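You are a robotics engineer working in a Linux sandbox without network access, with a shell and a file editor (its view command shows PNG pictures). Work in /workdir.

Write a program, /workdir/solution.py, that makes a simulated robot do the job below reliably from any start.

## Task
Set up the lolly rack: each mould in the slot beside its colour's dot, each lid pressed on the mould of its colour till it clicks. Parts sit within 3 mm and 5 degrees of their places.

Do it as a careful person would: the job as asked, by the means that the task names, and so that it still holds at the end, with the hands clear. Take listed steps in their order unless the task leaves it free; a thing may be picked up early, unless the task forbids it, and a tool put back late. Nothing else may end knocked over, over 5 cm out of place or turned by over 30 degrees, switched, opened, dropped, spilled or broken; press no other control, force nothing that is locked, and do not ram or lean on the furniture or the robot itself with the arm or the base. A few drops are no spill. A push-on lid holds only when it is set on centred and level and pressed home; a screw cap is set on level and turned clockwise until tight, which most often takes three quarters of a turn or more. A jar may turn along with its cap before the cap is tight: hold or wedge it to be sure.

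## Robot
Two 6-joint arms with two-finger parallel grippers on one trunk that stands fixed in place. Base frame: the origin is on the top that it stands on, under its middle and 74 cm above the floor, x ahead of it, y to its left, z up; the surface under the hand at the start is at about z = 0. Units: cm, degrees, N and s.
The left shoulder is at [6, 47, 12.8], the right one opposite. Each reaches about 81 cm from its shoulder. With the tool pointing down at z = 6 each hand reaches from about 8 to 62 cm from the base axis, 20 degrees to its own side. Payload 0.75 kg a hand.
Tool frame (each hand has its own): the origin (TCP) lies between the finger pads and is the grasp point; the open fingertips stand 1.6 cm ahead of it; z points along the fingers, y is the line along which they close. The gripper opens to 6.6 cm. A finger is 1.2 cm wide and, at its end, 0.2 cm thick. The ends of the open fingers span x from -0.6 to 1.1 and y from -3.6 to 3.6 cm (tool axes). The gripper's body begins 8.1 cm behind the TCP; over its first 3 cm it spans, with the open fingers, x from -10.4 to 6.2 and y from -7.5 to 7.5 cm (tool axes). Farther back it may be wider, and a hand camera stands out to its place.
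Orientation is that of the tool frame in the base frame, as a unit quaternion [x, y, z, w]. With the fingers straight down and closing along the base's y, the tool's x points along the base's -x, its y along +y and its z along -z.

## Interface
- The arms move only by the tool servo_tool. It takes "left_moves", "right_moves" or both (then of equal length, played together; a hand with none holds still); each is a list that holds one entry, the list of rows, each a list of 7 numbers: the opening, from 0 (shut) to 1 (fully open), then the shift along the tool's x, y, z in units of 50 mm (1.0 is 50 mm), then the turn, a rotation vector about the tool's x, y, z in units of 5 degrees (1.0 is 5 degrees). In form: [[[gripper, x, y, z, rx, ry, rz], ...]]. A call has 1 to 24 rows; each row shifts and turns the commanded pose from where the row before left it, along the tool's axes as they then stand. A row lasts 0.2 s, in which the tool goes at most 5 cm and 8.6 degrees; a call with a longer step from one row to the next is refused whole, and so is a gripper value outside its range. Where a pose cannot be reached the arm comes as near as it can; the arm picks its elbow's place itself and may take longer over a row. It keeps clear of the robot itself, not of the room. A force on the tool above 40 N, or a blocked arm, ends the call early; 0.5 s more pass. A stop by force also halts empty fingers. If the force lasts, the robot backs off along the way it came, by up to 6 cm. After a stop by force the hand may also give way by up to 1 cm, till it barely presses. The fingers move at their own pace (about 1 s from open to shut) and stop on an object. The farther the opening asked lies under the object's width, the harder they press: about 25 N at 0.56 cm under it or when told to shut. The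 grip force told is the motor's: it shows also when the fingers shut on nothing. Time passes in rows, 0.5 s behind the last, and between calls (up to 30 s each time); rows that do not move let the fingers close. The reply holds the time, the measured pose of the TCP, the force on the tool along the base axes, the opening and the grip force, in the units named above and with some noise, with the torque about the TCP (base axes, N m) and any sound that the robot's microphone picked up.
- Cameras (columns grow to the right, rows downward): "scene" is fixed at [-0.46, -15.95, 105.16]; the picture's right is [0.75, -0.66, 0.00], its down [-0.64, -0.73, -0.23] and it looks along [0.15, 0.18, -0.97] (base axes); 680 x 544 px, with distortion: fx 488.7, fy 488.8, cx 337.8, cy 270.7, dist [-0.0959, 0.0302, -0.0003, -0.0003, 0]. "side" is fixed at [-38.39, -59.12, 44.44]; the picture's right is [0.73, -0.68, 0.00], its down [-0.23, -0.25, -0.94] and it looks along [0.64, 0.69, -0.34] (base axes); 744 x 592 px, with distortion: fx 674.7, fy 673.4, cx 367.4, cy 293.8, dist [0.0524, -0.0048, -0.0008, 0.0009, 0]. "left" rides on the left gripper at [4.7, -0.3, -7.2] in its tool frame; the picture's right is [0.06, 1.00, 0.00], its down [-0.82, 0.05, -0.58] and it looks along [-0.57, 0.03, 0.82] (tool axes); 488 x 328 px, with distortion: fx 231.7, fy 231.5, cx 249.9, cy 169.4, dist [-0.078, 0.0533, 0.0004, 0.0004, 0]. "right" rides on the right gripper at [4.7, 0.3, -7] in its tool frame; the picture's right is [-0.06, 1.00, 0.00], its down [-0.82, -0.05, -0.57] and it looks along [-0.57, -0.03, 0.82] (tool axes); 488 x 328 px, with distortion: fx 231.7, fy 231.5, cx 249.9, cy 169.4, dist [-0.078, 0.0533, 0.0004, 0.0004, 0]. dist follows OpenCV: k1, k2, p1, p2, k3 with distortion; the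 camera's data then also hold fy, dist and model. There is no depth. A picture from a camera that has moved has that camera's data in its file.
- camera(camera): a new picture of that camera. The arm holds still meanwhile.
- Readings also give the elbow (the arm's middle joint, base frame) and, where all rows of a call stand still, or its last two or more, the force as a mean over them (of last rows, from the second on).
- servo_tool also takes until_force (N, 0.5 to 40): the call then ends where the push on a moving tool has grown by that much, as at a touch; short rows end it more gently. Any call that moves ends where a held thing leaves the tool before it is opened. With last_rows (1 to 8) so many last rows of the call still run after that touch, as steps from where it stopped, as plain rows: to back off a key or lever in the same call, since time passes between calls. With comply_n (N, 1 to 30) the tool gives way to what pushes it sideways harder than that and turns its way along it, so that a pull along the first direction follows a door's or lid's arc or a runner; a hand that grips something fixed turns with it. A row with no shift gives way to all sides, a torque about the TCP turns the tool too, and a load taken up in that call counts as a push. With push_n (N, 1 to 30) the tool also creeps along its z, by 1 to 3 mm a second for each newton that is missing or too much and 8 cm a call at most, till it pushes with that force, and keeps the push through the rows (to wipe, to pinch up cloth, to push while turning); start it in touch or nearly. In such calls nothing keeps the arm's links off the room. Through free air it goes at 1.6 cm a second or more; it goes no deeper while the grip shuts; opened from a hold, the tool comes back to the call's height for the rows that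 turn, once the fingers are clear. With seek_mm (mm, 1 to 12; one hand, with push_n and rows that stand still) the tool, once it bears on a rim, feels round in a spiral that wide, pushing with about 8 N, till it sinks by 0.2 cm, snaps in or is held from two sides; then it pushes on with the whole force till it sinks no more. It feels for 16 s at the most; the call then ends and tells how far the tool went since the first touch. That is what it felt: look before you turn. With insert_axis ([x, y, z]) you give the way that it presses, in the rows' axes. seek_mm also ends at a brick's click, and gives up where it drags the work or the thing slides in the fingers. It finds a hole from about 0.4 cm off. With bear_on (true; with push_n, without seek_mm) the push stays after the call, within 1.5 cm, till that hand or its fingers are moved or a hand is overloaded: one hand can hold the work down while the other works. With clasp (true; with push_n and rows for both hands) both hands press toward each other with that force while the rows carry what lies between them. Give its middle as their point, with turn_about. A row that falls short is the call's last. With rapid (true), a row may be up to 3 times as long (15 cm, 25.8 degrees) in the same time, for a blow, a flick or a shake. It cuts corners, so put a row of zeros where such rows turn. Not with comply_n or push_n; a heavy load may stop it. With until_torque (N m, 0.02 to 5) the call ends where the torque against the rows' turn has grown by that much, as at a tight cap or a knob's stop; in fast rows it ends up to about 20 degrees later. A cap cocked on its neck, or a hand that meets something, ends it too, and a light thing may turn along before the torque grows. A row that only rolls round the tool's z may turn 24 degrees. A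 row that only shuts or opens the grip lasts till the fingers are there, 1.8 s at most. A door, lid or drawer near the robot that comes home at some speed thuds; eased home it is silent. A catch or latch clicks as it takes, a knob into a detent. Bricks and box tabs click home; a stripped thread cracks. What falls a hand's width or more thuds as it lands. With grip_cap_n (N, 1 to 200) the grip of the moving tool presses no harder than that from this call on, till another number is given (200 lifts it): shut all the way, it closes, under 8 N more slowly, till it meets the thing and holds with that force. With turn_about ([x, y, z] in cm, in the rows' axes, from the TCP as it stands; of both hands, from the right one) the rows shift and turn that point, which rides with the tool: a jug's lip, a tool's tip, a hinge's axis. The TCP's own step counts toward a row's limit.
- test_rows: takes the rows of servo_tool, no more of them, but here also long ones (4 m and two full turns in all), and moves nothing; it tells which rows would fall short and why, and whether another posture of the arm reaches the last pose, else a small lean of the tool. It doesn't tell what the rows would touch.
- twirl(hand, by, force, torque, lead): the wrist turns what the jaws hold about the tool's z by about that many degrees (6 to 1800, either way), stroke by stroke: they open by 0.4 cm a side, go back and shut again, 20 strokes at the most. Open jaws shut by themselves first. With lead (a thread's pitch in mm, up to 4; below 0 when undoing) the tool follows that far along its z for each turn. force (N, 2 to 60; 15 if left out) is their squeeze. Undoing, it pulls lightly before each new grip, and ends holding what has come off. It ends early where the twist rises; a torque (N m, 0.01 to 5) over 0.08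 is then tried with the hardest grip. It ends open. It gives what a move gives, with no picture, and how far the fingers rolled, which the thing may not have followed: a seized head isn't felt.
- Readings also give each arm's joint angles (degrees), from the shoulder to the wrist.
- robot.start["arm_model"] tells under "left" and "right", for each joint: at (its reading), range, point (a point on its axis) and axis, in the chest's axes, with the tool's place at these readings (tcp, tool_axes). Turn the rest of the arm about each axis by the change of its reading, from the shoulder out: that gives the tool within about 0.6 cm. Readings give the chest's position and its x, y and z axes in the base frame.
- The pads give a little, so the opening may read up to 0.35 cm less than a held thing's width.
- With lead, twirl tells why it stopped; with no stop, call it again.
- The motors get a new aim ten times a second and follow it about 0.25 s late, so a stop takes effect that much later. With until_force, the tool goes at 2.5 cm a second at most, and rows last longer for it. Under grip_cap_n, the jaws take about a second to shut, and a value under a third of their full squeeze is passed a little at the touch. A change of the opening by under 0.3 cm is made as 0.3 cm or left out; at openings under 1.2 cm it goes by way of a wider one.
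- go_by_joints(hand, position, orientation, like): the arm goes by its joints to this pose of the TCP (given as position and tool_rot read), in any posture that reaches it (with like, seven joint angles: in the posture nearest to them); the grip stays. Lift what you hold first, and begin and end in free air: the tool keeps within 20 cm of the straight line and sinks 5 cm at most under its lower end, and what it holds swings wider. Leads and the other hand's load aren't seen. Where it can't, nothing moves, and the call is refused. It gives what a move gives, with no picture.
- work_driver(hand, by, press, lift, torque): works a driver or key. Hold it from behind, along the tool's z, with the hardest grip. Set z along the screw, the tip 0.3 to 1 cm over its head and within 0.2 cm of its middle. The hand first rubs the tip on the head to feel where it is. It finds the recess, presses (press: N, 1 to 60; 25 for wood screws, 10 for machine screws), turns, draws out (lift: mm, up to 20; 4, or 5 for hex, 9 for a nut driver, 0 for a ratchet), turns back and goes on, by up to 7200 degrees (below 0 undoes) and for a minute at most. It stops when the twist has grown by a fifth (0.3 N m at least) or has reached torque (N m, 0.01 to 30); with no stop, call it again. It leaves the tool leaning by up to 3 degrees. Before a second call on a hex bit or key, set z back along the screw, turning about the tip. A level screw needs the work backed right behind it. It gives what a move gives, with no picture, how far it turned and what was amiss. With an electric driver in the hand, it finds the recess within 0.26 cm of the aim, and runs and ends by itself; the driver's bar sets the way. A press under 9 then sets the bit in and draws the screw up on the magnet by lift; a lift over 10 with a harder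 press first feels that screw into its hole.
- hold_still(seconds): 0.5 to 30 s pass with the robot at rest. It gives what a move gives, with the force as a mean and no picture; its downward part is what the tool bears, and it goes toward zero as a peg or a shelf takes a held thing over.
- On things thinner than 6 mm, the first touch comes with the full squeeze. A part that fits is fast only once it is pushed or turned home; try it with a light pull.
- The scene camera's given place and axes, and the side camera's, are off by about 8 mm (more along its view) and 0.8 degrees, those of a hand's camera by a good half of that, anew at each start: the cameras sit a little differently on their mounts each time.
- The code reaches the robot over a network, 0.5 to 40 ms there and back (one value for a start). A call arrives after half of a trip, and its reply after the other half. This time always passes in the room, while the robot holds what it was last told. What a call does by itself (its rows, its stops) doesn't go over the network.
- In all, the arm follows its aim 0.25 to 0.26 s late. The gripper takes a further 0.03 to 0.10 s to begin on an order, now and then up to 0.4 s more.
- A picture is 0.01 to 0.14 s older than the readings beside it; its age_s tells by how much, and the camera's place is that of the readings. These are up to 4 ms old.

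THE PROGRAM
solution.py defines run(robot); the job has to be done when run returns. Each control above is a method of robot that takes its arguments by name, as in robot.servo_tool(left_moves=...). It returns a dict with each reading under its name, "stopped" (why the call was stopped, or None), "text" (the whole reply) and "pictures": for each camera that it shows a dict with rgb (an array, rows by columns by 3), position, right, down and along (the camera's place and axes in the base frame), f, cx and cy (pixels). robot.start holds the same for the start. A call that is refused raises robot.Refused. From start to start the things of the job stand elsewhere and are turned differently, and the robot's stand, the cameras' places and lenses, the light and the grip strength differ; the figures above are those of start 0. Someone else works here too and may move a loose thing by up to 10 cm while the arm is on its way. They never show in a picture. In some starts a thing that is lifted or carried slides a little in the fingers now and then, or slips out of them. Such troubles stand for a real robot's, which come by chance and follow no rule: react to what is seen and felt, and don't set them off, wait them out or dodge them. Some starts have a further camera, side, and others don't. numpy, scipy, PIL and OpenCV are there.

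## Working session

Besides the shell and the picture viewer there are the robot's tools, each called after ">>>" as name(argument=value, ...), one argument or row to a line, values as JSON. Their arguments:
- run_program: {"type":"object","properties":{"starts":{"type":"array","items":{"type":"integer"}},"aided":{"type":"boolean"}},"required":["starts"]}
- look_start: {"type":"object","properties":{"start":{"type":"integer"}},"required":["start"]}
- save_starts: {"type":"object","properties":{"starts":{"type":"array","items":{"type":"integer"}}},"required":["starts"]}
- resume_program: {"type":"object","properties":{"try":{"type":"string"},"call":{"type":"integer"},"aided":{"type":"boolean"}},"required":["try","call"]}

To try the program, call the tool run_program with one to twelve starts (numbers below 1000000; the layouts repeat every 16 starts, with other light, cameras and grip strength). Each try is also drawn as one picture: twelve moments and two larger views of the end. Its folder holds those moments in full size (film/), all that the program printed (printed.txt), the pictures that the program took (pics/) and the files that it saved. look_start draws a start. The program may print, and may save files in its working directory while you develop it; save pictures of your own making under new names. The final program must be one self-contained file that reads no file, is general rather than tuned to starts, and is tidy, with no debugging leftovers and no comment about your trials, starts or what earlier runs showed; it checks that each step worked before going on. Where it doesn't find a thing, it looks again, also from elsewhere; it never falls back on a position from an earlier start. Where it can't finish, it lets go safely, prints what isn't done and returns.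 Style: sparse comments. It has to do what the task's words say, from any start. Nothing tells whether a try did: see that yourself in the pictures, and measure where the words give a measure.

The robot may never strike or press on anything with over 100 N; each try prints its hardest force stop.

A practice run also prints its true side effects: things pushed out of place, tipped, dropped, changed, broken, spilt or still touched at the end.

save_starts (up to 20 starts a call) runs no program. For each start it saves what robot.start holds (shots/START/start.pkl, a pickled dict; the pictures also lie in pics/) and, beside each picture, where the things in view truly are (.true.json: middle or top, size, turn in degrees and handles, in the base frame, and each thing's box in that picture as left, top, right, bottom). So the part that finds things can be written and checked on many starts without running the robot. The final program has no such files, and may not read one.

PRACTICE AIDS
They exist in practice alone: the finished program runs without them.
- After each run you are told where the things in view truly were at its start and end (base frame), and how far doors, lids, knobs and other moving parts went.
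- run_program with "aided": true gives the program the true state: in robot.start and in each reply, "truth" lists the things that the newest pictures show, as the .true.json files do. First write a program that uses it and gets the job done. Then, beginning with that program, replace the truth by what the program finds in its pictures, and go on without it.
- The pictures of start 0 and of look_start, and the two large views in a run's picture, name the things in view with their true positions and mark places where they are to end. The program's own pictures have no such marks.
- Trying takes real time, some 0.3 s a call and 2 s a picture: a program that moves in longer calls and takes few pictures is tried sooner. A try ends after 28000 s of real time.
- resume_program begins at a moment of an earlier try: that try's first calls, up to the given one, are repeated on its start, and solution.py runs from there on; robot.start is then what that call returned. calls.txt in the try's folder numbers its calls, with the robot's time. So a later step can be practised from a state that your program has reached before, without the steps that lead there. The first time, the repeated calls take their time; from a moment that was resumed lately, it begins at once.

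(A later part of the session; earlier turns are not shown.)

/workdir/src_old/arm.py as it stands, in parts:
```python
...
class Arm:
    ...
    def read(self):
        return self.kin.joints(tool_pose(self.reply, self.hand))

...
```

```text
start 43: the program ran to its end; ended at 867 s after 597 calls; force stops 0; side effects: none; picture: runs/017_start43/film.png
truly, at the start (base frame, cm): lolly rack middle [28.1, 1.9, 4.1], turned -16.0 degrees; red mould middle [41.1, 45.5, 4.4], turned -52.0 degrees; yellow mould middle [48.2, 24.6, 4.4], turned 63.0 degrees; green mould middle [31.1, 19.6, 4.4], turned -173.0 degrees; blue mould middle [23.7, 31.6, 4.4], turned 95.0 degrees; red lid middle [33.5, -19.4, 1.8], turned 138.0 degrees; yellow lid middle [24.7, -17.0, 1.8], turned -85.0 degrees; green lid middle [49.0, -27.5, 1.8], turned 163.0 degrees; blue lid middle [31.3, -32.9, 6.8], turned -90.0 degrees; lid holder middle [34.3, -32.8, 3.4], turned -90.0 degrees; leaflet middle [60.9, -1.7, 13.3], turned -90.0 degrees
truly, at the end (base frame, cm): lolly rack middle [28.1, 1.9, 4.1], turned -16.0 degrees; red mould middle [22.9, 0.3, 5.0], turned -16.0 degrees; yellow mould middle [31.5, -2.1, 5.0], turned 164.0 degrees; green mould middle [24.6, 5.9, 5.0], turned 164.0 degrees; blue mould middle [33.2, 3.5, 5.0], turned 164.0 degrees; red lid middle [22.9, 0.3, 8.9], turned 164.0 degrees; yellow lid middle [31.5, -2.1, 8.9], turned 164.0 degrees; green lid middle [24.6, 5.9, 8.9], turned 166.0 degrees; blue lid middle [33.2, 3.5, 8.9], turned -14.0 degrees; lid holder middle [34.3, -32.8, 3.4], turned -90.0 degrees
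ut 1.89
[566 819s]    held green lid q 0.76 w 1.67 change [-0.02 -0.04 -0.13 -0.31 -2.04 -0.61] vs Hx14 [-0.07  0.07 -0.15 -1.03 -1.93 -1.43] true [31.1, -18.0, 26.0] yaw 104.0 tilt 66
[568 826s] plan green lid fit
[570 830s]    rack right True share 0.99 n 83 moved [0.09 0.08 0.04 0.21 0.33 0.15]
[570 830s]    held green lid q 0.78 w 1.67 change [ 0.01 -0.01  0.01  0.83  0.01  2.94] vs Hx14 [-0.06  0.06 -0.14 -0.16 -1.94  1.5 ] true [24.6, 5.9, 16.6] yaw 163.0 tilt 0
[571 833s]    down z 17.8 F [ 0.3 -1.7 -1.8] off [ 0.08  0.05 -0.09 -0.06  0.12 -0.01]
[572 834s]    down z 16.9 F [ 1.  -0.5 -0.4] off [ 0.07 -0.    0.22  0.17 -0.01  0.06]
[573 837s]    down z 13.9 F [1.2 0.7 0.2] off [0.07 0.07 0.22 0.31 0.26 0.1 ]
[574 837s]    rack right True share 0.86 n 64 moved [ 0.04 -0.06  0.1   0.02 -0.03 -0.09]
[574 837s]    held green lid q 0.73 w 1.89 change [-0.01 -0.01  0.01 -0.16  0.    0.13] vs Hx14 [-0.07  0.05 -0.13 -0.32 -1.94  1.63] true [24.6, 6.1, 10.5] yaw 166.0 tilt 1
[581 846s]    settle 7 calls [0.09 0.16 0.51] -> [ 0.1   0.13  0.31 -0.02  0.55 -0.02]
[582 846s]    rack right True share 0.82 n 58 moved [ 0.01 -0.05  0.08 -0.01 -0.06 -0.06]
[582 846s]    held green lid q 0.76 w 1.89 change [-0.    0.    0.   -0.39 -0.01 -0.1 ] vs Hx14 [-0.07  0.05 -0.13 -0.71 -1.94  1.54] true [24.6, 6.0, 10.3] yaw 166.0 tilt 1
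[583 848s]    down z 12.7 F [-1.1 -3.  -0.7] off [ 0.02  0.02  0.37  0.16 -0.04  0.08]
[584 850s]    lean 5 F [-0.54 -0.94 -0.33] off [ 0.03  0.03  0.26  0.16 -0.05  0.08] h 0.66
[585 851s]    lean 9 F [-0.6  -1.13  0.44] off [ 0.02 -0.05  0.15  0.   -0.02  0.07] h 0.55
[586 852s]    lean 13 F [-0.82 -2.15 -0.08] off [ 0.   -0.12 -0.19 -0.55  0.16  0.01] h 0.21
[587 853s]    lean 17 F [ 0.09  2.24 12.07] off [ 0.   -0.09 -0.09 -0.39  0.12  0.06] h 0.12
[588 855s]    lean 21 F [-0.36  0.29 12.68] off [ 0.   -0.09 -0.   -0.39  0.12  0.06] h 0.12
[589 856s]     heard: snap
[589 856s]    lean 25 F [-0.03  1.23 14.82] off [-0.06 -0.1  -0.08 -0.39  0.12  0.14] h 0.04
[590 857s]    lean 0 F [-0.94 -1.44 -1.12] off [ 0.01 -0.01  0.04  0.   -0.    0.  ] h 0.08
[593 860s]    rack right True share 0.90 n 95 moved [0.05 0.05 0.01 0.17 0.32 0.19]
[593 860s]    see green lid q 0.79 [ 0.1  -0.04  0.08 -0.59  0.09  1.08] true [24.6, 5.9, 8.9] yaw 166.0 tilt 0
The green lid is in place.
[597 868s]    rack scene True share 1.00 n 127 moved [-0.06 -0.06  0.01  0.   -0.03 -0.08]
[597 868s] survey  
The rack is set up.
[597 868s] END real 907s cpu 71s setbacks 6

start 36: the program ran to its end; ended at 786 s after 492 calls; force stops 0; side effects: none; picture: runs/017_start36/film.png
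truly, at the start (base frame, cm): lolly rack middle [32.8, 3.6, 4.1], turned -141.0 degrees; red mould middle [35.0, 33.7, 4.4], turned -118.0 degrees; yellow mould middle [42.6, 23.5, 4.4], turned 52.0 degrees; green mould middle [18.7, 25.3, 4.4], turned 129.0 degrees; blue mould middle [24.8, 49.0, 4.4], turned -40.0 degrees; red lid middle [35.5, -21.1, 1.8], turned -137.0 degrees; yellow lid middle [13.7, -29.6, 1.8], turned -142.0 degrees; green lid middle [41.4, -28.4, 1.8], turned 170.0 degrees; blue lid middle [26.9, -18.0, 1.8], turned 55.0 degrees; lid holder middle [25.7, -25.7, 3.4], turned -110.0 degrees; leaflet middle [59.9, 10.8, 13.3], turned -90.0 degrees
truly, at the end (base frame, cm): lolly rack middle [32.7, 3.7, 4.1], turned -141.0 degrees; red mould middle [34.4, 8.9, 5.0], turned 39.0 degrees; yellow mould middle [27.3, 3.3, 5.0], turned -141.0 degrees; green mould middle [38.1, 4.2, 5.0], turned 39.0 degrees; blue mould middle [31.1, -1.5, 5.0], turned -141.0 degrees; red lid middle [34.4, 8.9, 8.9], turned 38.0 degrees; yellow lid middle [27.3, 3.3, 8.9], turned 39.0 degrees; green lid middle [38.1, 4.2, 8.9], turned 39.0 degrees; blue lid middle [31.1, -1.5, 8.9], turned 38.0 degrees; lid holder middle [25.7, -25.7, 3.4], turned -110.0 degrees
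0.01 -0.14 -0.01 -0.5 ] vs Hy-7 [ 0.02  0.01  0.26  0.4   0.6  -0.19] true [24.7, -17.6, 17.4] yaw 43.0 tilt 65
[463 745s] plan red lid fit
[465 749s]    rack left True share 1.00 n 126 moved [ 0.09  0.09  0.01 -0.01 -0.    0.12]
[465 749s]    held red lid q 0.86 w 1.08 change [-0.01 -0.01  0.03 -0.02 -0.01 -0.01] vs Hy-7 [ 0.01  0.    0.28  0.38  0.59 -0.2 ] true [34.2, 8.8, 21.3] yaw 38.0 tilt 1
[467 752s]    rack left True share 0.99 n 133 moved [-0.02  0.06 -0.02 -0.01  0.05  0.03]
[467 752s]    held red lid q 0.90 w 1.08 change [-0.    0.01  0.02 -0.15 -0.02 -0.57] vs Hy-7 [ 0.01  0.02  0.31  0.23  0.57 -0.77] true [34.4, 8.9, 15.8] yaw 39.0 tilt 1
[468 754s]    down z 18.0 F [ 2.3 -4.1  0.3] off [ 0.    0.03 -0.31  0.06  0.26 -0.2 ]
[469 755s]    down z 17.1 F [-0.5  1.  -1. ] off [-0.07  0.11 -0.48  0.26  0.29 -0.02]
[470 758s]    down z 14.1 F [-1.8  1.2 -0.2] off [ 0.02  0.18  0.17 -0.12  0.05  0.14]
[471 758s]    rack left True share 0.74 n 96 moved [-0.03  0.   -0.03  0.03  0.19  0.05]
[471 758s]    held red lid q 0.83 w 1.08 change [-0.01 -0.01  0.02 -0.02 -0.02  0.53] vs Hy-7 [-0.    0.01  0.33  0.22  0.54 -0.25] true [34.4, 9.1, 10.6] yaw 38.0 tilt 1
[477 766s]    settle 6 calls [0.   0.21 0.46] -> [ 0.01  0.01 -0.08 -0.89 -0.22 -0.1 ]
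[478 766s]    rack left True share 0.70 n 92 moved [-0.01  0.01 -0.04  0.04  0.24  0.  ]
[478 766s]    held red lid q 0.84 w 1.08 change [-0.    0.   -0.    0.04 -0.02 -0.04] vs Hy-7 [-0.    0.01  0.33  0.26  0.52 -0.29] true [34.4, 8.8, 10.1] yaw 39.0 tilt 1
[479 767s]    down z 13.0 F [-2.8  2.4 -1.3] off [-0.07  0.08  0.06 -0.06  0.25 -0.13]
[480 769s]    lean 5 F [ 0.17 -0.74  0.63] off [-0.09  0.06  0.   -0.06  0.25 -0.13] h 0.36
[481 770s]    lean 9 F [-0.65  0.92  0.16] off [-0.07  0.1  -0.02 -0.03  0.14 -0.14] h 0.34
[482 771s]    lean 13 F [-0.24 -0.7   1.91] off [-0.12  0.14 -0.27  0.15  0.31 -0.16] h 0.07
[483 773s]     heard: snap
[483 773s]    lean 17 F [ 0.67 -2.35  9.86] off [-0.1   0.11 -0.1  -0.12  0.01 -0.23] h -0.03
[484 774s]    lean 0 F [-0.63 -0.2   1.73] off [0.01 0.01 0.04 0.   0.   0.01] h 0.01
[487 777s]    rack left True share 0.91 n 124 moved [-0.03  0.05 -0.03 -0.03  0.07 -0.06]
[487 777s]    see red lid q 0.74 [-0.03  0.09 -0.08  0.02 -0.04 -0.13] true [34.4, 8.9, 8.9] yaw 38.0 tilt 0
The red lid is in place.
[492 786s]    rack scene True share 1.00 n 134 moved [ 0.02 -0.03  0.   -0.06  0.01  0.11]
[492 786s] survey  
The rack is set up.
[492 786s] END real 857s cpu 67s setbacks 1

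start 44: the program ran to its end; ended at 830 s after 541 calls; force stops 0; side effects: none; picture: runs/017_start44/film.png
truly, at the start (base frame, cm): lolly rack middle [26.9, -11.0, 4.1], turned 128.0 degrees; red mould middle [50.4, 21.5, 4.4], turned -174.0 degrees; yellow mould middle [22.0, 8.3, 4.4], turned -92.0 degrees; green mould middle [29.6, 22.0, 4.4], turned -53.0 degrees; blue mould middle [19.7, 35.5, 4.4], turned 108.0 degrees; red lid middle [38.6, -33.1, 6.5], turned 80.0 degrees; yellow lid middle [17.0, -31.3, 1.8], turned 176.0 degrees; green lid middle [48.6, -40.8, 1.8], turned 136.0 degrees; blue lid middle [30.7, -46.3, 1.8], turned 78.0 degrees; lid holder middle [33.9, -38.4, 3.4], turned -92.0 degrees; leaflet middle [59.1, -3.6, 13.3], turned -92.0 degrees
truly, at the end (base frame, cm): lolly rack middle [26.9, -10.9, 4.1], turned 128.0 degrees; red mould middle [32.0, -12.7, 5.0], turned 128.0 degrees; yellow mould middle [26.4, -5.5, 5.0], turned -52.0 degrees; green mould middle [27.1, -16.3, 5.0], turned -52.0 degrees; blue mould middle [21.7, -9.2, 5.0], turned -53.0 degrees; red lid middle [32.0, -12.7, 8.9], turned 128.0 degrees; yellow lid middle [26.4, -5.5, 8.9], turned 128.0 degrees; green lid middle [27.1, -16.3, 8.9], turned 128.0 degrees; blue lid middle [21.7, -9.2, 8.9], turned 128.0 degrees; lid holder middle [33.9, -38.5, 3.4], turned -92.0 degrees
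1.07
[517 796s]    held red lid q 0.85 w 1.07 change [-0.01  0.02 -0.19 -0.79 -4.53  0.36] vs Hy-7 [ 0.22 -0.04  0.01 -0.37  2.36  0.42] true [38.4, -33.0, 16.5] yaw 80.0 tilt 10
[517 796s] plan red lid fit
[519 799s]    rack right True share 1.00 n 136 moved [-0.01  0.05 -0.    0.02 -0.03  0.03]
[519 799s]    held red lid q 0.92 w 1.07 change [-0.01 -0.    0.02  0.39  0.01  0.14] vs Hy-7 [ 0.21 -0.04  0.04  0.02  2.36  0.57] true [31.8, -12.9, 21.4] yaw 128.0 tilt 1
[521 801s]    rack right True share 1.00 n 148 moved [-0.02  0.1  -0.01 -0.01 -0.01  0.04]
[521 801s]    held red lid q 0.88 w 1.07 change [ 0.02  0.01 -0.03 -0.03  0.   -0.21] vs Hy-7 [ 0.23 -0.03  0.   -0.01  2.37  0.36] true [32.0, -12.7, 15.9] yaw 128.0 tilt 1
[522 803s]    down z 17.8 F [-1.  -0.8 -0.9] off [-0.04 -0.02  0.03  0.1   0.22  0.17]
[523 805s]    down z 16.9 F [-1.1 -1.3 -1.6] off [-0.11 -0.08  0.07  0.1   0.23  0.27]
[524 807s]    down z 13.8 F [0.4 0.3 0.4] off [ 0.   -0.07  0.07  0.19  0.12  0.1 ]
[525 807s]    rack right True share 0.89 n 118 moved [-0.05  0.05 -0.04  0.07 -0.07  0.14]
[525 807s]    held red lid q 0.89 w 1.07 change [-0.   -0.01  0.02  0.13  0.01  0.6 ] vs Hy-7 [ 0.23 -0.05  0.03  0.11  2.37  0.96] true [32.1, -12.7, 10.3] yaw 128.0 tilt 1
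[526 809s]    down z 12.6 F [ 0.8  0.3 -1.1] off [-0.17 -0.09  0.08  0.26  0.29  0.13]
[527 811s]    lean 5 F [1.68 2.18 1.27] off [-0.14 -0.08 -0.01  0.22  0.18  0.13] h 0.37
[528 812s]    lean 9 F [0.42 0.8  0.75] off [-0.15 -0.09 -0.02  0.22  0.18  0.13] h 0.35
[529 813s]    lean 13 F [0.85 1.4  1.86] off [-0.15 -0.09 -0.02  0.22  0.18  0.13] h 0.33
[530 815s]    lean 17 F [1.7  2.29 4.71] off [-0.11 -0.08 -0.12  0.21  0.44 -0.02] h 0.20
[531 816s]    lean 21 F [0.85 1.18 9.1 ] off [-0.11 -0.07 -0.05  0.27  0.29  0.15] h 0.15
[532 817s]    lean 25 F [ 2.03  2.98 14.8 ] off [-0.09 -0.08  0.    0.26  0.3   0.15] h 0.15
[533 819s]     heard: snap
[533 819s]    lean 29 F [ 3.73  5.12 17.76] off [-0.09 -0.04 -0.09  0.37  0.25  0.16] h 0.06
[534 820s]    lean 0 F [1.67 1.94 1.87] off [ 0.03 -0.02  0.04  0.2   0.16 -0.15] h 0.10
[537 823s]    rack right True share 1.00 n 131 moved [-0.05  0.01 -0.05 -0.04  0.   -0.14]
[537 823s]    see red lid q 0.73 [-0.03 -0.13 -0.06 -0.24 -0.15 -0.01] true [32.0, -12.7, 8.9] yaw 128.0 tilt 0
The red lid is in place.
[541 830s]    rack scene True share 1.00 n 124 moved [-0.05 -0.01  0.02  0.04 -0.02 -0.05]
[541 830s] survey  
The rack is set up.
[541 830s] END real 898s cpu 71s setbacks 1

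start 37: the program ran to its end; ended at 805 s after 538 calls; force stops 0; side effects: none; picture: runs/017_start37/film.png
truly, at the start (base frame, cm): lolly rack middle [29.1, -4.2, 4.1], turned 112.0 degrees; red mould middle [29.3, 31.9, 4.4], turned -31.0 degrees; yellow mould middle [36.0, 14.4, 4.4], turned 177.0 degrees; green mould middle [8.3, 10.4, 4.4], turned -130.0 degrees; blue mould middle [26.1, 43.4, 4.4], turned -33.0 degrees; red lid middle [32.1, -23.4, 1.8], turned -63.0 degrees; yellow lid middle [18.1, -23.1, 1.8], turned -66.0 degrees; green lid middle [44.8, -39.9, 1.8], turned 174.0 degrees; blue lid middle [24.9, -45.1, 1.8], turned -120.0 degrees; lid holder middle [27.2, -31.0, 3.4], turned -93.0 degrees; leaflet middle [52.8, -7.4, 13.3], turned -92.0 degrees
truly, at the end (base frame, cm): lolly rack middle [29.0, -4.0, 4.1], turned 112.0 degrees; red mould middle [33.4, -7.0, 5.0], turned -68.0 degrees; yellow mould middle [30.1, 1.3, 5.0], turned 113.0 degrees; green mould middle [27.9, -9.3, 5.0], turned -68.0 degrees; blue mould middle [24.6, -1.0, 5.0], turned -68.0 degrees; red lid middle [33.4, -7.0, 8.9], turned -67.0 degrees; yellow lid middle [30.1, 1.3, 8.9], turned 112.0 degrees; green lid middle [27.9, -9.3, 8.9], turned 112.0 degrees; blue lid middle [24.6, -1.0, 8.9], turned 112.0 degrees; lid holder middle [27.2, -31.0, 3.4], turned -92.0 degrees
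 0.06]
[508 764s]    held red lid q 0.65 w 1.07 change [-0.01 -0.01 -0.   -0.24 -0.01 -0.25] vs Hy28 [-0.17  0.03 -0.23  0.32 -0.65 -0.44] true [33.4, -7.2, 15.7] yaw -68.0 tilt 1
[509 766s]    down z 17.5 F [ 1.4 -4.1  1.5] off [ 0.06 -0.05 -0.15 -0.    0.03  0.01]
[510 768s]    down z 16.6 F [ 2.2 -2.5 -0.7] off [ 0.02  0.02 -0.36  0.15  0.07 -0.07]
[511 770s]    down z 13.6 F [ 0.8 -1.5 -0.3] off [-0.03 -0.02  0.06  0.01  0.04  0.03]
[512 770s]    rack left False share 1.00 n 14 moved [-0.01  0.02  0.02 -0.01  0.04  0.01]
[512 770s]    held red lid q 0.78 w 1.07 change [-0.23  0.    0.1   0.43 -0.01  0.47] vs Hy28 [-0.39  0.03 -0.13  0.75 -0.65  0.03] true [33.4, -7.3, 10.3] yaw -68.0 tilt 1
[519 780s]    settle 7 calls [ 0.05 -0.28  0.38] -> [ 0.08 -0.11  0.07  0.17  0.1  -0.02]
[520 780s]    rack left False share 1.00 n 10 moved [-0.04  0.01  0.02 -0.01  0.03 -0.01]
[520 780s]    held red lid q 0.75 w 1.07 change [-0.    0.    0.03  0.26 -0.    0.35] vs Hy28 [-0.4   0.04 -0.1   1.02 -0.65  0.38] true [33.5, -7.1, 9.9] yaw -68.0 tilt 1
[521 782s]    down z 12.5 F [-1.2  3.6 -1.4] off [ 0.05 -0.02  0.13  0.06  0.1  -0.07]
[522 783s]    lean 5 F [ 1.24 -2.42  1.12] off [-0.    0.01 -0.07  0.14  0.22 -0.03] h 0.33
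[523 784s]    lean 9 F [ 1.3  -2.03  4.51] off [-0.03  0.01 -0.09  0.29  0.25 -0.02] h 0.24
[524 786s]    lean 13 F [ 2.05 -3.44 11.48] off [-0.03 -0.   -0.01 -0.04  0.2   0.04] h 0.22
[525 787s]    lean 17 F [ 0.11 -1.19 10.04] off [-0.03  0.05 -0.01  0.08  0.28  0.3 ] h 0.22
[526 788s]    lean 21 F [ 1.28 -2.56 12.27] off [-0.04  0.06 -0.01  0.17  0.22  0.33] h 0.21
[527 790s]    lean 25 F [ 3.04 -4.99 17.12] off [-0.04  0.08 -0.    0.17  0.33  0.04] h 0.21
[528 791s]    lean 29 F [ 3.05 -6.07 15.65] off [-0.06  0.12  0.    0.26  0.3   0.22] h 0.21
[529 792s]    lean 33 F [ 4.7  -8.71 21.03] off [-0.07  0.13 -0.02  0.17  0.36  0.19] h 0.19
[530 793s]     heard: snap
[530 793s]    lean 37 F [  6.15 -11.03  23.42] off [-0.04  0.11 -0.09  0.26  0.3   0.21] h 0.10
[531 795s]    lean 0 F [-1.18  2.26 -1.2 ] off [-0.01  0.01  0.21  0.12 -0.08 -0.05] h 0.31
[534 798s]    rack left True share 0.97 n 33 moved [-0.04 -0.03  0.01  0.24  0.33  0.06]
[534 798s]    see red lid q 0.76 [-0.02  0.02 -0.02  0.49  0.39  0.27] true [33.4, -7.0, 8.9] yaw -67.0 tilt 0
The red lid is in place.
[538 805s]    rack scene True share 1.00 n 140 moved [ 0.01  0.07  0.04 -0.05  0.04 -0.13]
[538 805s] survey  
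The rack is set up.
[538 805s] END real 876s cpu 68s setbacks 1

start 38: the program ran to its end; ended at 929 s after 603 calls; force stops 0; side effects: none; picture: runs/017_start38/film.png
truly, at the start (base frame, cm): lolly rack middle [21.0, -6.9, 4.1], turned 8.0 degrees; red mould middle [34.6, 39.8, 4.4], turned -38.0 degrees; yellow mould middle [46.0, 10.8, 4.4], turned -87.0 degrees; green mould middle [23.0, 10.5, 4.4], turned -61.0 degrees; blue mould middle [33.2, 16.4, 4.4], turned -94.0 degrees; red lid middle [30.2, -35.8, 1.8], turned -101.0 degrees; yellow lid middle [14.3, -20.5, 1.8], turned -49.0 degrees; green lid middle [39.7, -33.6, 1.8], turned -35.0 degrees; blue lid middle [24.7, -19.5, 1.8], turned 49.0 degrees; lid holder middle [27.8, -28.7, 3.4], turned -78.0 degrees; leaflet middle [62.8, -4.5, 13.3], turned -90.0 degrees
truly, at the end (base frame, cm): lolly rack middle [21.0, -6.8, 4.1], turned 9.0 degrees; red mould middle [17.0, -10.4, 5.0], turned -171.0 degrees; yellow mould middle [25.9, -9.1, 5.0], turned -172.0 degrees; green mould middle [16.2, -4.5, 5.0], turned 9.0 degrees; blue mould middle [24.9, -3.1, 5.0], turned -171.0 degrees; red lid middle [17.0, -10.4, 8.9], turned 8.0 degrees; yellow lid middle [25.9, -9.1, 8.9], turned -172.0 degrees; green lid middle [16.2, -4.5, 8.9], turned -171.0 degrees; blue lid middle [24.9, -3.1, 8.9], turned -172.0 degrees; lid holder middle [27.8, -28.7, 3.4], turned -78.0 degrees
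 -0.83] vs Hx-45 [ 0.59 -0.14  0.1  -0.65  0.45 -0.09] true [16.4, -5.7, 18.2] yaw -170.0 tilt 10
[580 897s]    rack right True share 0.97 n 35 moved [ 0.01  0.1   0.07  0.01 -0.08  0.05]
[580 897s]    held green lid q 0.45 w 1.65 change [-0.06 -0.02  0.09 -0.42 -0.03  0.29] vs Hx-45 [ 0.53 -0.16  0.19 -1.07  0.42  0.2 ] true [16.2, -4.4, 15.8] yaw -172.0 tilt 1
[581 900s]    down z 17.3 F [-0.6  0.5 -0.8] off [ 0.08  0.08  0.01 -0.05  0.09  0.06]
[582 902s]    down z 16.4 F [-1.2  0.4 -0.8] off [ 0.23  0.14  0.15  0.13  0.03 -0.11]
[583 904s]    down z 13.4 F [ 0.1 -0.6 -1.6] off [ 0.23  0.   -0.02  0.02 -0.04 -0.07]
[584 904s]    rack right True share 0.96 n 53 moved [ 0.03  0.07  0.12 -0.07  0.04  0.06]
[584 904s]    held green lid q 0.63 w 1.89 change [-0.02  0.01  0.04 -0.07 -0.04 -0.15] vs Hx-45 [ 0.51 -0.15  0.23 -1.14  0.37  0.04] true [16.4, -4.4, 10.4] yaw -171.0 tilt 1
[585 906s]    settle 1 calls [0.24 0.06 0.13] -> [ 0.   -0.    0.13 -0.32  0.33  0.06]
[586 906s]    rack right True share 1.00 n 53 moved [-0.03  0.07  0.12  0.04 -0.    0.  ]
[586 906s]    held green lid q 0.63 w 1.89 change [-0.01 -0.01 -0.02  0.21 -0.05 -0.02] vs Hx-45 [ 0.5  -0.16  0.21 -0.93  0.33  0.03] true [16.2, -4.5, 10.4] yaw -171.0 tilt 1
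[587 907s]    down z 12.3 F [ 0.3  0.1 -0.8] off [ 0.19 -0.08 -0.07 -0.3   0.26 -0.3 ]
[588 909s]    lean 5 F [0.53 0.96 0.61] off [ 0.17 -0.04  0.05 -0.12 -0.   -0.06] h 0.27
[589 910s]    lean 9 F [-0.58  2.45  1.09] off [ 0.07 -0.12 -0.17 -0.27  0.15  0.02] h 0.10
[590 911s]    lean 13 F [0.7  2.83 2.83] off [ 0.02 -0.13 -0.11 -0.06  0.16  0.13] h -0.01
[591 913s]    lean 17 F [0.62 4.37 5.83] off [-0.03 -0.06 -0.11 -0.05  0.22 -0.01] h -0.12
[592 914s]    lean 21 F [ 0.18  3.19 11.26] off [-0.04 -0.06 -0.03 -0.15  0.11  0.04] h -0.15
[593 915s]    lean 25 F [-0.23  1.95 12.72] off [-0.02 -0.07 -0.02  0.24  0.05  0.37] h -0.16
[594 917s]     heard: snap
[594 917s]    lean 29 F [-0.72  6.06 14.93] off [-0.05 -0.08 -0.08  0.18 -0.09  0.5 ] h -0.24
[595 918s]    lean 0 F [-2.76 -0.31 -0.79] off [0.07 0.02 0.16 0.04 0.41 0.05] h -0.08
[598 921s]    rack right True share 0.99 n 67 moved [ 0.01 -0.03  0.03 -0.11 -0.13  0.26]
[598 921s]    see green lid q 0.74 [ 0.13 -0.04 -0.08 -0.01 -0.14  0.56] true [16.2, -4.5, 8.9] yaw -171.0 tilt 0
The green lid is in place.
[603 929s]    rack scene True share 1.00 n 137 moved [-0.02 -0.15  0.05  0.03 -0.05  0.06]
[603 929s] survey  
The rack is set up.
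[603 929s] END real 1001s cpu 76s setbacks 2

start 40: the program ran to its end; ended at 831 s after 537 calls; force stops 0; side effects: none; picture: runs/017_start40/film.png
truly, at the start (base frame, cm): lolly rack middle [24.1, -10.9, 4.1], turned 175.0 degrees; red mould middle [35.4, 28.2, 4.4], turned -172.0 degrees; yellow mould middle [26.5, 9.2, 4.4], turned 36.0 degrees; green mould middle [15.3, 9.2, 4.4], turned 180.0 degrees; blue mould middle [36.9, 17.0, 4.4], turned -89.0 degrees; red lid middle [38.9, -28.8, 1.8], turned 26.0 degrees; yellow lid middle [26.6, -46.5, 6.6], turned -168.0 degrees; green lid middle [55.2, -42.9, 1.8], turned -25.0 degrees; blue lid middle [33.2, -39.3, 6.7], turned 52.0 degrees; lid holder middle [39.5, -43.6, 3.4], turned -86.0 degrees
truly, at the end (base frame, cm): lolly rack middle [24.0, -10.9, 4.1], turned 175.0 degrees; red mould middle [28.7, -8.2, 5.0], turned -5.0 degrees; yellow mould middle [19.9, -7.4, 5.0], turned -5.0 degrees; green mould middle [28.1, -14.2, 5.0], turned 175.0 degrees; blue mould middle [19.3, -13.5, 5.0], turned -5.0 degrees; red lid middle [28.7, -8.2, 8.9], turned -5.0 degrees; yellow lid middle [19.9, -7.4, 8.9], turned -4.0 degrees; green lid middle [28.1, -14.2, 8.9], turned -5.0 degrees; blue lid middle [19.3, -13.5, 8.9], turned -5.0 degrees; lid holder middle [39.5, -43.7, 3.4], turned -85.0 degrees
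47.0 tilt 83
[512 794s] plan red lid fit
[514 800s]    rack left True share 0.95 n 75 moved [ 0.05 -0.06 -0.06  0.05 -0.06 -0.11]
[514 800s]    held red lid q 0.68 w 1.66 change [-0.07 -0.01  0.21 -0.22 -0.    0.13] vs Hx28 [ 0.02 -0.07  0.14 -0.46 -0.5   0.27] true [28.7, -8.5, 18.7] yaw -5.0 tilt 0
[516 802s]    rack left True share 0.84 n 71 moved [-0.03 -0.01  0.05  0.13  0.1   0.34]
[516 802s]    held red lid q 0.68 w 1.66 change [ 0.01  0.   -0.01  0.17  0.01  0.17] vs Hx28 [ 0.03 -0.07  0.13 -0.3  -0.49  0.44] true [28.8, -8.2, 16.3] yaw -5.0 tilt 0
[517 804s]    down z 18.1 F [-0.1  1.3 -1.1] off [ 0.03 -0.02  0.05 -0.07 -0.05  0.07]
[518 805s]    down z 17.2 F [-2.   3.2 -2.3] off [-0.03  0.02 -0.04  0.17  0.19 -0.01]
[519 808s]    down z 14.2 F [ 1.3 -2.8  0. ] off [-0.04  0.01  0.11 -0.1  -0.09 -0.04]
[520 808s]    rack left True share 0.84 n 76 moved [-0.1   0.02 -0.05 -0.01 -0.33  0.06]
[520 808s]    held red lid q 0.62 w 1.87 change [ 0.03  0.01 -0.06  0.11 -0.   -0.43] vs Hx28 [ 0.07 -0.06  0.07 -0.19 -0.5   0.01] true [28.8, -8.2, 10.6] yaw -5.0 tilt 0
[522 811s]    settle 2 calls [0.06 0.04 0.46] -> [ 0.01 -0.03 -0.03  0.65  0.21  0.04]
[523 811s]    rack left True share 0.74 n 72 moved [ 0.01 -0.06 -0.07  0.05  0.05 -0.05]
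[523 811s]    held red lid q 0.64 w 1.87 change [-0.01  0.    0.02  0.45 -0.01  1.07] vs Hx28 [ 0.06 -0.06  0.09  0.26 -0.51  1.07] true [28.7, -8.3, 10.1] yaw -5.0 tilt 1
[524 813s]    down z 12.8 F [-0.2 -0.5 -0.7] off [ 0.04 -0.01  0.02  0.08 -0.04  0.16]
[525 814s]    lean 5 F [ 0.31 -1.07  0.1 ] off [-0.02  0.07 -0.13  0.41  0.09  0.04] h 0.20
[526 816s]    lean 9 F [ 1.37 -2.81  5.28] off [-0.05  0.04 -0.12  0.31  0.03  0.14] h 0.08
[527 817s]    lean 13 F [ 1.83 -2.48  9.27] off [-0.07  0.02 -0.02  0.16  0.23  0.26] h 0.06
[528 818s]    lean 17 F [0.24 0.15 9.36] off [-0.08  0.03 -0.01  0.06  0.1   0.04] h 0.05
[529 819s]     heard: snap
[529 819s]    lean 21 F [ 2.67 -4.76 13.43] off [-0.02  0.05 -0.09  0.15  0.04  0.14] h -0.04
[530 821s]    lean 0 F [ 0.89 -3.41  0.54] off [ 0.01  0.01  0.03 -0.18  0.15 -0.12] h -0.01
[533 824s]    rack left True share 0.86 n 93 moved [-0.03  0.01  0.03  0.23 -0.2   0.36]
[533 824s]    see red lid q 0.66 [-0.09 -0.08 -0.12  1.28 -0.23  0.35] true [28.7, -8.2, 8.9] yaw -5.0 tilt 0
The red lid is in place.
[537 830s]    rack scene True share 0.99 n 124 moved [-0.    0.04  0.02 -0.02  0.05 -0.27]
[537 830s] survey  
The rack is set up.
[537 830s] END real 907s cpu 72s setbacks 0

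start 32: the program ran to its end; ended at 646 s after 421 calls; force stops 0; side effects: none; picture: runs/017_start32/film.png
truly, at the start (base frame, cm): lolly rack middle [30.2, 3.4, 4.1], turned 112.0 degrees; red mould middle [35.2, 36.5, 4.4], turned 84.0 degrees; yellow mould middle [35.4, 25.1, 4.4], turned 31.0 degrees; green mould middle [25.0, 25.8, 4.4], turned -119.0 degrees; blue mould middle [20.7, 36.1, 4.4], turned 38.0 degrees; red lid middle [37.4, -32.8, 6.8], turned -81.0 degrees; yellow lid middle [19.3, -28.9, 1.8], turned -50.0 degrees; green lid middle [41.5, -20.7, 1.8], turned 96.0 degrees; blue lid middle [30.6, -22.6, 1.8], turned -57.0 degrees; lid holder middle [34.4, -33.3, 3.4], turned -81.0 degrees; leaflet middle [61.1, -0.1, 13.3], turned -94.0 degrees
truly, at the end (base frame, cm): lolly rack middle [30.2, 3.4, 4.1], turned 112.0 degrees; red mould middle [34.6, 0.2, 5.0], turned 112.0 degrees; yellow mould middle [31.3, 8.8, 5.0], turned -69.0 degrees; green mould middle [29.0, -1.8, 5.0], turned -68.0 degrees; blue mould middle [25.7, 6.6, 5.0], turned -68.0 degrees; red lid middle [34.6, 0.2, 8.9], turned -68.0 degrees; yellow lid middle [31.3, 8.8, 8.9], turned 112.0 degrees; green lid middle [29.0, -1.8, 8.9], turned 112.0 degrees; blue lid middle [25.7, 6.6, 8.9], turned 112.0 degrees; lid holder middle [34.4, -33.3, 3.4], turned -81.0 degrees
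-0.07  0.    0.01 -0.5  -0.05 -0.13]
[387 599s]    held red lid q 0.79 w 1.67 change [ 0.02  0.   -0.02  0.04  0.01 -0.01] vs Hx14 [-0.1  -0.13 -0.17 -0.15 -0.49 -0.25] true [34.7, 0.2, 16.9] yaw -69.0 tilt 1
[388 601s]    down z 17.7 F [-1.6 -2.6 -1.2] off [ 0.11 -0.03 -0.28 -0.14  0.23 -0.24]
[389 603s]    down z 16.8 F [-1.4 -0.8 -0.1] off [ 0.15  0.02 -0.33 -0.24  0.09 -0.15]
[390 605s]    down z 13.8 F [1.5 3.2 1.1] off [ 0.23  0.03 -0.16  0.08 -0.02 -0.11]
[391 605s]    rack right True share 0.86 n 65 moved [-0.11 -0.01  0.06  0.02  0.02  0.06]
[391 605s]    held red lid q 0.64 w 1.89 change [-0.08  0.01  0.06 -0.3  -0.02 -0.44] vs Hx14 [-0.18 -0.13 -0.11 -0.45 -0.51 -0.69] true [34.7, 0.4, 10.3] yaw -69.0 tilt 1
[398 615s]    settle 7 calls [0.37 0.09 0.16] -> [ 0.07 -0.06  0.27 -0.32  0.67 -0.09]
[399 615s]    rack right True share 0.82 n 70 moved [-0.21 -0.03  0.13  0.59 -0.65  0.64]
[399 615s]    held red lid q 0.62 w 1.89 change [-0.04  0.01 -0.01  0.07 -0.02 -0.09] vs Hx14 [-0.22 -0.12 -0.13 -0.38 -0.53 -0.78] true [34.4, 0.2, 10.4] yaw -69.0 tilt 1
[406 625s]    settle 7 calls [ 0.2  -0.08  0.14] -> [ 0.18  0.1   0.18 -0.24  0.42 -0.08]
[407 625s]    rack right True share 0.75 n 61 moved [-0.15 -0.04  0.09  0.51 -0.62  0.59]
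[407 625s]    held red lid q 0.61 w 1.89 change [-0.01  0.   -0.03 -0.03 -0.02  0.05] vs Hx14 [-0.23 -0.11 -0.16 -0.41 -0.56 -0.74] true [34.4, 0.4, 10.4] yaw -68.0 tilt 0
[408 628s]    down z 12.6 F [ 1.1 -0.3 -0.7] off [ 0.11 -0.12  0.04 -0.02  0.11 -0.03]
[409 629s]    lean 5 F [-1.24 -2.48 -0.59] off [ 0.11 -0.13  0.   -0.02  0.11 -0.03] h 0.34
[410 631s]    lean 9 F [-0.97 -2.5  -0.21] off [ 0.1  -0.14 -0.16 -0.28  0.29 -0.05] h 0.19
[411 632s]    lean 13 F [1.36 1.3  2.49] off [ 0.12 -0.18 -0.26 -0.53  0.36 -0.08] h -0.07
[412 633s]    lean 17 F [ 0.32  1.09 13.16] off [ 0.14 -0.13 -0.06 -0.26  0.18 -0.06] h -0.14
[413 635s]     heard: snap
[413 635s]    lean 21 F [ 1.4   3.08 15.53] off [ 0.14 -0.14 -0.09 -0.24  0.07 -0.07] h -0.23
[414 636s]    lean 0 F [-2.3  -2.29 -0.8 ] off [ 0.04 -0.02  0.06  0.    0.    0.  ] h -0.17
[417 639s]    rack right True share 0.84 n 82 moved [ 0.05 -0.03 -0.08 -0.12  0.11 -0.29]
[417 639s]    see red lid q 0.80 [-0.01 -0.08 -0.03 -0.23  0.67 -0.41] true [34.6, 0.2, 8.9] yaw -68.0 tilt 0
The red lid is in place.
[421 646s]    rack scene True share 0.97 n 158 moved [ 0.03  0.02  0.03 -0.09  0.06  0.05]
[421 646s] survey  
The rack is set up.
[421 646s] END real 732s cpu 66s setbacks 0

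start 46: the program ran to its end; ended at 899 s after 573 calls; force stops 0; side effects: none; picture: runs/017_start46/film.png
truly, at the start (base frame, cm): lolly rack middle [24.7, -15.4, 4.1], turned -178.0 degrees; red mould middle [43.2, 23.7, 4.4], turned 91.0 degrees; yellow mould middle [42.4, 6.5, 4.4], turned -157.0 degrees; green mould middle [15.4, 18.9, 4.4], turned 7.0 degrees; blue mould middle [17.1, 34.7, 4.4], turned -155.0 degrees; red lid middle [37.1, -37.0, 1.8], turned 45.0 degrees; yellow lid middle [19.3, -29.5, 1.8], turned -133.0 degrees; green lid middle [46.9, -37.8, 1.8], turned 88.0 degrees; blue lid middle [29.4, -48.7, 6.7], turned 151.0 degrees; lid holder middle [34.7, -45.1, 3.4], turned -99.0 degrees; leaflet middle [59.7, -2.4, 13.3], turned -83.0 degrees
truly, at the end (base frame, cm): lolly rack middle [24.6, -15.2, 4.1], turned -177.0 degrees; red mould middle [28.9, -12.0, 5.0], turned 3.0 degrees; yellow mould middle [20.0, -12.4, 5.0], turned -177.0 degrees; green mould middle [29.2, -18.0, 5.0], turned 2.0 degrees; blue mould middle [20.2, -18.5, 5.0], turned -178.0 degrees; red lid middle [28.9, -12.0, 8.9], turned 2.0 degrees; yellow lid middle [20.0, -12.4, 8.9], turned 3.0 degrees; green lid middle [29.2, -18.0, 8.9], turned 2.0 degrees; blue lid middle [20.2, -18.5, 8.9], turned -177.0 degrees; lid holder middle [34.7, -45.1, 3.4], turned -99.0 degrees
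 0.13 -0.69 -3.34  0.81] vs Hx36 [-0.19  0.07  0.22 -0.54 -3.67  0.26] true [22.7, 52.1, 28.7] yaw 89.0 tilt 33
[549 867s]    rack left True share 0.79 n 55 moved [-0.03  0.17 -0.04 -0.24 -0.06  0.06]
[549 867s]    held red lid q 0.69 w 1.87 change [-0.02 -0.01  0.51  0.12 -0.03 -0.1 ] vs Hx36 [-0.21  0.06  0.73 -0.42 -3.71  0.16] true [28.9, -12.5, 16.4] yaw 2.0 tilt 4
[551 870s]    settle 1 calls [ 0.22  0.02 -0.32] -> [ 0.01  0.02 -0.52  0.24  0.09 -0.03]
[552 870s]    rack left True share 0.94 n 44 moved [ 0.03 -0.18 -0.1   0.14  0.13 -0.08]
[552 870s]    held red lid q 0.68 w 1.87 change [ 0.    0.    0.01 -0.09 -0.03 -0.09] vs Hx36 [-0.2   0.06  0.74 -0.52 -3.74  0.07] true [29.0, -12.0, 15.4] yaw 2.0 tilt 4
[553 872s]    down z 18.3 F [-0.7  0.  -1.2] off [ 0.02 -0.02 -0.19  0.    0.04  0.19]
[554 873s]    down z 17.4 F [-1.3  2.3 -2.6] off [-0.01  0.03 -0.12  0.18  0.18  0.09]
[555 876s]    down z 14.4 F [-1.3  3.7 -1. ] off [-0.07  0.11  0.09 -0.2   0.24 -0.09]
[556 876s]    rack left True share 0.78 n 56 moved [-0.03  0.04  0.01  0.04 -0.36  0.19]
[556 876s]    held red lid q 0.66 w 1.87 change [-0.02  0.01  0.   -0.08 -0.02  0.1 ] vs Hx36 [-0.22  0.07  0.74 -0.59 -3.76  0.17] true [28.9, -12.1, 10.4] yaw 2.0 tilt 4
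[557 877s]    down z 13.3 F [ 1.2 -0.5 -0.9] off [-0.05  0.06 -0.06 -0.07  0.07  0.01]
[558 879s]    lean 5 F [-0.33  1.26 -0.41] off [-0.04  0.09 -0.01  0.08  0.07  0.01] h 0.23
[559 880s]    lean 9 F [ 0.83 -1.55  7.71] off [-0.01  0.08 -0.07 -0.07  0.07  0.01] h 0.16
[560 881s]    lean 13 F [-0.2   0.8   8.45] off [ 0.    0.13 -0.    0.09 -0.08  0.05] h 0.16
[561 883s]    lean 17 F [ 1.75 -3.55 11.24] off [ 0.02  0.13 -0.03  0.09 -0.09  0.05] h 0.13
[562 884s]    lean 21 F [ 1.75 -2.72 12.87] off [ 0.02  0.14 -0.04  0.08  0.12  0.16] h 0.09
[563 885s]    lean 25 F [ 4.1  -7.4  17.76] off [-0.    0.2  -0.01  0.1   0.2  -0.11] h 0.08
[564 887s]     heard: snap
[564 887s]    lean 29 F [ 2.07 -5.07 17.51] off [ 0.01  0.21 -0.04  0.01 -0.01  0.04] h 0.04
[565 888s]    lean 0 F [ 1.89 -3.68  2.93] off [-0.02 -0.04  0.02 -0.08 -0.08  0.02] h 0.06
[568 892s]    rack left True share 0.97 n 78 moved [ 0.04 -0.08 -0.02  0.12  0.05 -0.12]
[568 892s]    see red lid q 0.76 [-0.1  -0.06 -0.14  1.79 -0.02 -0.13] true [28.9, -12.0, 8.9] yaw 2.0 tilt 0
The red lid is in place.
[573 899s]    rack scene True share 1.00 n 183 moved [-0.04  0.07 -0.01 -0.02 -0.03  0.1 ]
[573 899s] survey  
The rack is set up.
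[573 899s] END real 988s cpu 75s setbacks 2

start 47: the program ran to its end; ended at 701 s after 467 calls; force stops 0; side effects: none; picture: runs/017_start47/film.png
truly, at the start (base frame, cm): lolly rack middle [25.9, -7.5, 4.1], turned -50.0 degrees; red mould middle [35.5, 29.3, 4.4], turned -78.0 degrees; yellow mould middle [34.7, 8.5, 4.4], turned 170.0 degrees; green mould middle [13.7, 12.4, 4.4], turned -119.0 degrees; blue mould middle [14.4, 32.1, 4.4], turned 69.0 degrees; red lid middle [37.1, -33.5, 1.8], turned 86.0 degrees; yellow lid middle [19.9, -34.6, 1.8], turned -176.0 degrees; green lid middle [47.4, -36.9, 1.8], turned 162.0 degrees; blue lid middle [29.5, -43.0, 6.8], turned -102.0 degrees; lid holder middle [32.5, -43.6, 3.4], turned -102.0 degrees; leaflet middle [54.0, -2.8, 13.3], turned -97.0 degrees
truly, at the end (base frame, cm): lolly rack middle [25.9, -7.5, 4.1], turned -50.0 degrees; red mould middle [20.7, -5.9, 5.0], turned -50.0 degrees; yellow mould middle [26.5, -12.9, 5.0], turned -50.0 degrees; green mould middle [25.2, -2.1, 5.0], turned -50.0 degrees; blue mould middle [31.1, -9.0, 5.0], turned -50.0 degrees; red lid middle [20.7, -5.9, 8.9], turned 131.0 degrees; yellow lid middle [26.5, -12.9, 8.9], turned -51.0 degrees; green lid middle [25.2, -2.1, 8.9], turned 130.0 degrees; blue lid middle [31.1, -9.0, 8.9], turned -50.0 degrees; lid holder middle [32.5, -43.6, 3.4], turned -102.0 degrees
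8.8] yaw 130.0 tilt 3
[440 665s]    rack left True share 1.00 n 46 moved [ 0.05 -0.03  0.01 -0.03  0.02 -0.06]
[440 665s]    held red lid q 0.80 w 1.08 change [-0.   -0.    0.01  0.04 -0.01  0.01] vs Hy14 [-0.24  0.01  0.52  0.24 -0.57  0.44] true [20.6, -6.1, 15.6] yaw 130.0 tilt 2
[441 667s]    down z 18.3 F [ 0.   2.3 -1.7] off [-0.07 -0.01 -0.28  0.44  0.19  0.15]
[442 668s]    down z 17.4 F [ 0.9 -2.8  0.7] off [-0.11 -0.   -0.36  0.3   0.12 -0.13]
[443 671s]    down z 14.4 F [-1.1  2.5 -1.5] off [-0.18  0.08 -0.54  0.73  0.27 -0.04]
[444 671s]    rack left True share 0.83 n 90 moved [-0.   -0.   -0.   -0.13  0.21 -0.02]
[444 671s]    held red lid q 0.75 w 1.08 change [-0.05  0.    0.07  0.41 -0.01  0.59] vs Hy14 [-0.29  0.01  0.59  0.65 -0.58  1.03] true [20.6, -5.9, 9.8] yaw 130.0 tilt 2
[449 678s]    settle 5 calls [-0.13  0.11 -0.34] -> [-0.01  0.06  0.09  0.11 -0.05  0.02]
[450 678s]    rack left True share 0.89 n 88 moved [ 0.01 -0.05  0.   -0.06  0.17 -0.04]
[450 678s]    held red lid q 0.76 w 1.08 change [ 0.01 -0.01 -0.05 -0.37 -0.01 -1.  ] vs Hy14 [-0.28  0.    0.54  0.27 -0.6   0.03] true [20.7, -6.0, 10.2] yaw 131.0 tilt 3
[451 680s]    down z 13.2 F [ 1.1 -2.6  0. ] off [-0.02  0.06  0.12 -0.13  0.08  0.13]
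[452 681s]    lean 5 F [-0.81  2.78 -0.41] off [-0.09  0.13 -0.01  0.19  0.19  0.06] h 0.39
[453 682s]    lean 9 F [ 0.51 -1.23  1.4 ] off [-0.11  0.09 -0.07  0.18  0.19  0.05] h 0.32
[454 684s]    lean 13 F [ 0.59 -0.56  2.4 ] off [-0.1   0.13 -0.13  0.34  0.25  0.05] h 0.19
[455 685s]    lean 17 F [ 1.02 -3.04  7.03] off [-0.05  0.11 -0.04  0.38  0.11  0.17] h 0.15
[456 686s]    lean 21 F [ 1.24 -4.42 15.72] off [-0.04  0.1  -0.04  0.14  0.09  0.03] h 0.12
[457 688s]    lean 25 F [ 1.07 -3.81 16.73] off [-0.03  0.11 -0.01  0.14  0.09  0.03] h 0.11
[458 689s]    lean 29 F [ 0.75 -1.23 15.88] off [-0.04  0.12 -0.    0.29  0.15  0.05] h 0.10
[459 690s]     heard: snap
[459 690s]    lean 33 F [ 2.87 -7.95 19.93] off [-0.01  0.09 -0.09  0.14  0.09  0.02] h 0.02
[460 691s]    lean 0 F [-0.3   1.32  0.44] off [0.03 0.   0.04 0.04 0.11 0.11] h 0.05
[463 694s]    rack left True share 0.97 n 60 moved [-0.01  0.   -0.01  0.    0.08 -0.12]
[463 694s]    see red lid q 0.77 [-0.    0.15 -0.01  0.03  0.13  0.18] true [20.7, -5.9, 8.9] yaw 131.0 tilt 0
The red lid is in place.
[467 701s]    rack scene True share 0.99 n 114 moved [-0.02  0.05  0.04  0.01 -0.02  0.12]
[467 701s] survey  
The rack is set up.
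[467 701s] END real 774s cpu 60s setbacks 0
```

```bash
cd /workdir; for s in 35 42 43 36 44 37 38 46; do echo == $s; grep -E "Setback|no way|While|STOPPED|MOVED" -B1 runs/017_start$s/printed.txt | grep -v '^--' | cut -c1-150 | sed 's/  */ /g'; done
cat > dev/build.py <<'E'
import re
out=''
for f in 'geo shapes kin vision calib arm world plan find job'.split():
    s=open('/workdir/src/%s.py'%f).read()
    s=re.sub(r'^from \w+ import \*\n+','',s)
    out+=('' if not out else '\n\n')+s.rstrip()+'\n'
open('/workdir/final.py','w').write(out)
print(len(out.splitlines()),max(map(len,out.splitlines())))
E
python3 dev/build.py; python3 -c "import final"; python3 -m pyflakes final.py 2>&1 | head -3
```

```text
== 35
[395 612s] down z 18.2 F [-0.3 -1.6 -1. ] off [ 0.03 -0.02 0.71 0.46 -0.21 -0.03]
Setback with the red lid: it does not go home.
== 42
[229 371s] see red lid q 0.66 [ 0.36 0.88 0.22 -0.15 -0.09 5.87] 
Setback with the green lid: something is in the fingers' way.
[255 412s] see green lid q 0.82 [-0. 0.1 -0.07 0.32 0.25 0.24] 
[256 414s] !!MOVED red lid [39.4, -23.6, 6.6] -> [39.3, -16.9, 2.8] -152.0 65
[257 415s] !!MOVED red lid [39.3, -16.9, 2.8] -> [37.8, -15.3, 1.8] -166.0 103
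[261 419s] see green lid q 0.75 [-0.04 0.05 0. 0.03 0.05 -0.01] 
[262 420s] !!MOVED green lid [39.5, -36.6, 1.8] -> [39.6, -36.5, 2.5] 56.0 100
== 43
[277 429s] shut 0.68
Setback with the green lid: the fingers did not close on it as they should.
[300 459s] shut 0.68
Setback with the green lid: the fingers did not close on it as they should.
[325 489s] shut 0.71
Setback with the green lid: the fingers did not close on it as they should.
[462 680s] shut 0.65
Setback with the green lid: the fingers did not close on it as they should.
[484 707s] shut 0.65
Setback with the green lid: the fingers did not close on it as they should.
[504 732s] shut 0.65
Setback with the green lid: the fingers did not close on it as they should.
== 36
[114 207s] shut 2.65
[115 208s] STOPPED stopped in row 8 (left hand): the held thing left the tool; the commanded pose is now the measured one
Setback with the yellow mould: the left arm was stopped: stopped in row 8 (left hand): the held thing left the tool; the commanded pose is now the mea
== 44
[405 633s] plan yellow lid hand over L Hy21 > fit
[406 636s] STOPPED stopped in row 8 (right hand): the held thing left the tool; the commanded pose is now the measured one
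[406 636s] heard: thud
Setback with the yellow lid: the right arm was stopped: stopped in row 8 (right hand): the held thing left the tool; the commanded pose is now the mea
== 37
[179 285s] shut 2.63
[180 288s] STOPPED stopped in row 12 (left hand): the held thing left the tool; the commanded pose is now the measured one
[180 288s] heard: thud
Setback with the red mould: the left arm was stopped: stopped in row 12 (left hand): the held thing left the tool; the commanded pose is now the measu
== 38
[299 481s] plan green lid None
There is no way to bring the green lid home for now.
[386 606s] lean 33 F [ 3.25 -8.53 19.32] off [ 0.04 0.09 -0.08 0.59 0.08 -0.02] h -0.05
[387 607s] !!MOVED yellow mould [25.8, -9.1, 5.0] -> [25.9, -9.2, 5.6] -172.0 2
[387 607s] lean 0 F [-0.48 1.09 -0.82] off [ 0.04 -0.06 0.53 0.02 -0.17 -0.05] h 0.49
[388 608s] !!MOVED yellow mould [25.9, -9.2, 5.6] -> [25.9, -9.1, 5.0] -172.0 0
[509 791s] down z 15.4 F [-0.5 0.1 0.9] off [ 0.01 -0.03 0.5 -0.27 -0.21 0.11]
Setback with the red lid: it does not go home.
[560 865s] see green lid q 0.51 [ 0.93 1.18 0.16 -0.13 0.3 -2.34] 
[561 866s] !!MOVED green lid [39.7, -33.6, 1.8] -> [40.5, -32.7, 1.8] -38.0 103
== 46
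[338 540s] see green lid q 0.41 [-0.03 -0.21 0.16 0.16 -1.19 -1.18] 
Setback with the green lid: it was lost from sight.
[371 594s] see green lid q 0.28 [-0.31 -0.33 0.23 10.22 -8.35 -0.78] 
Setback with the green lid: it was lost from sight.
1893 141
python3.13: No module named pyflakes
```

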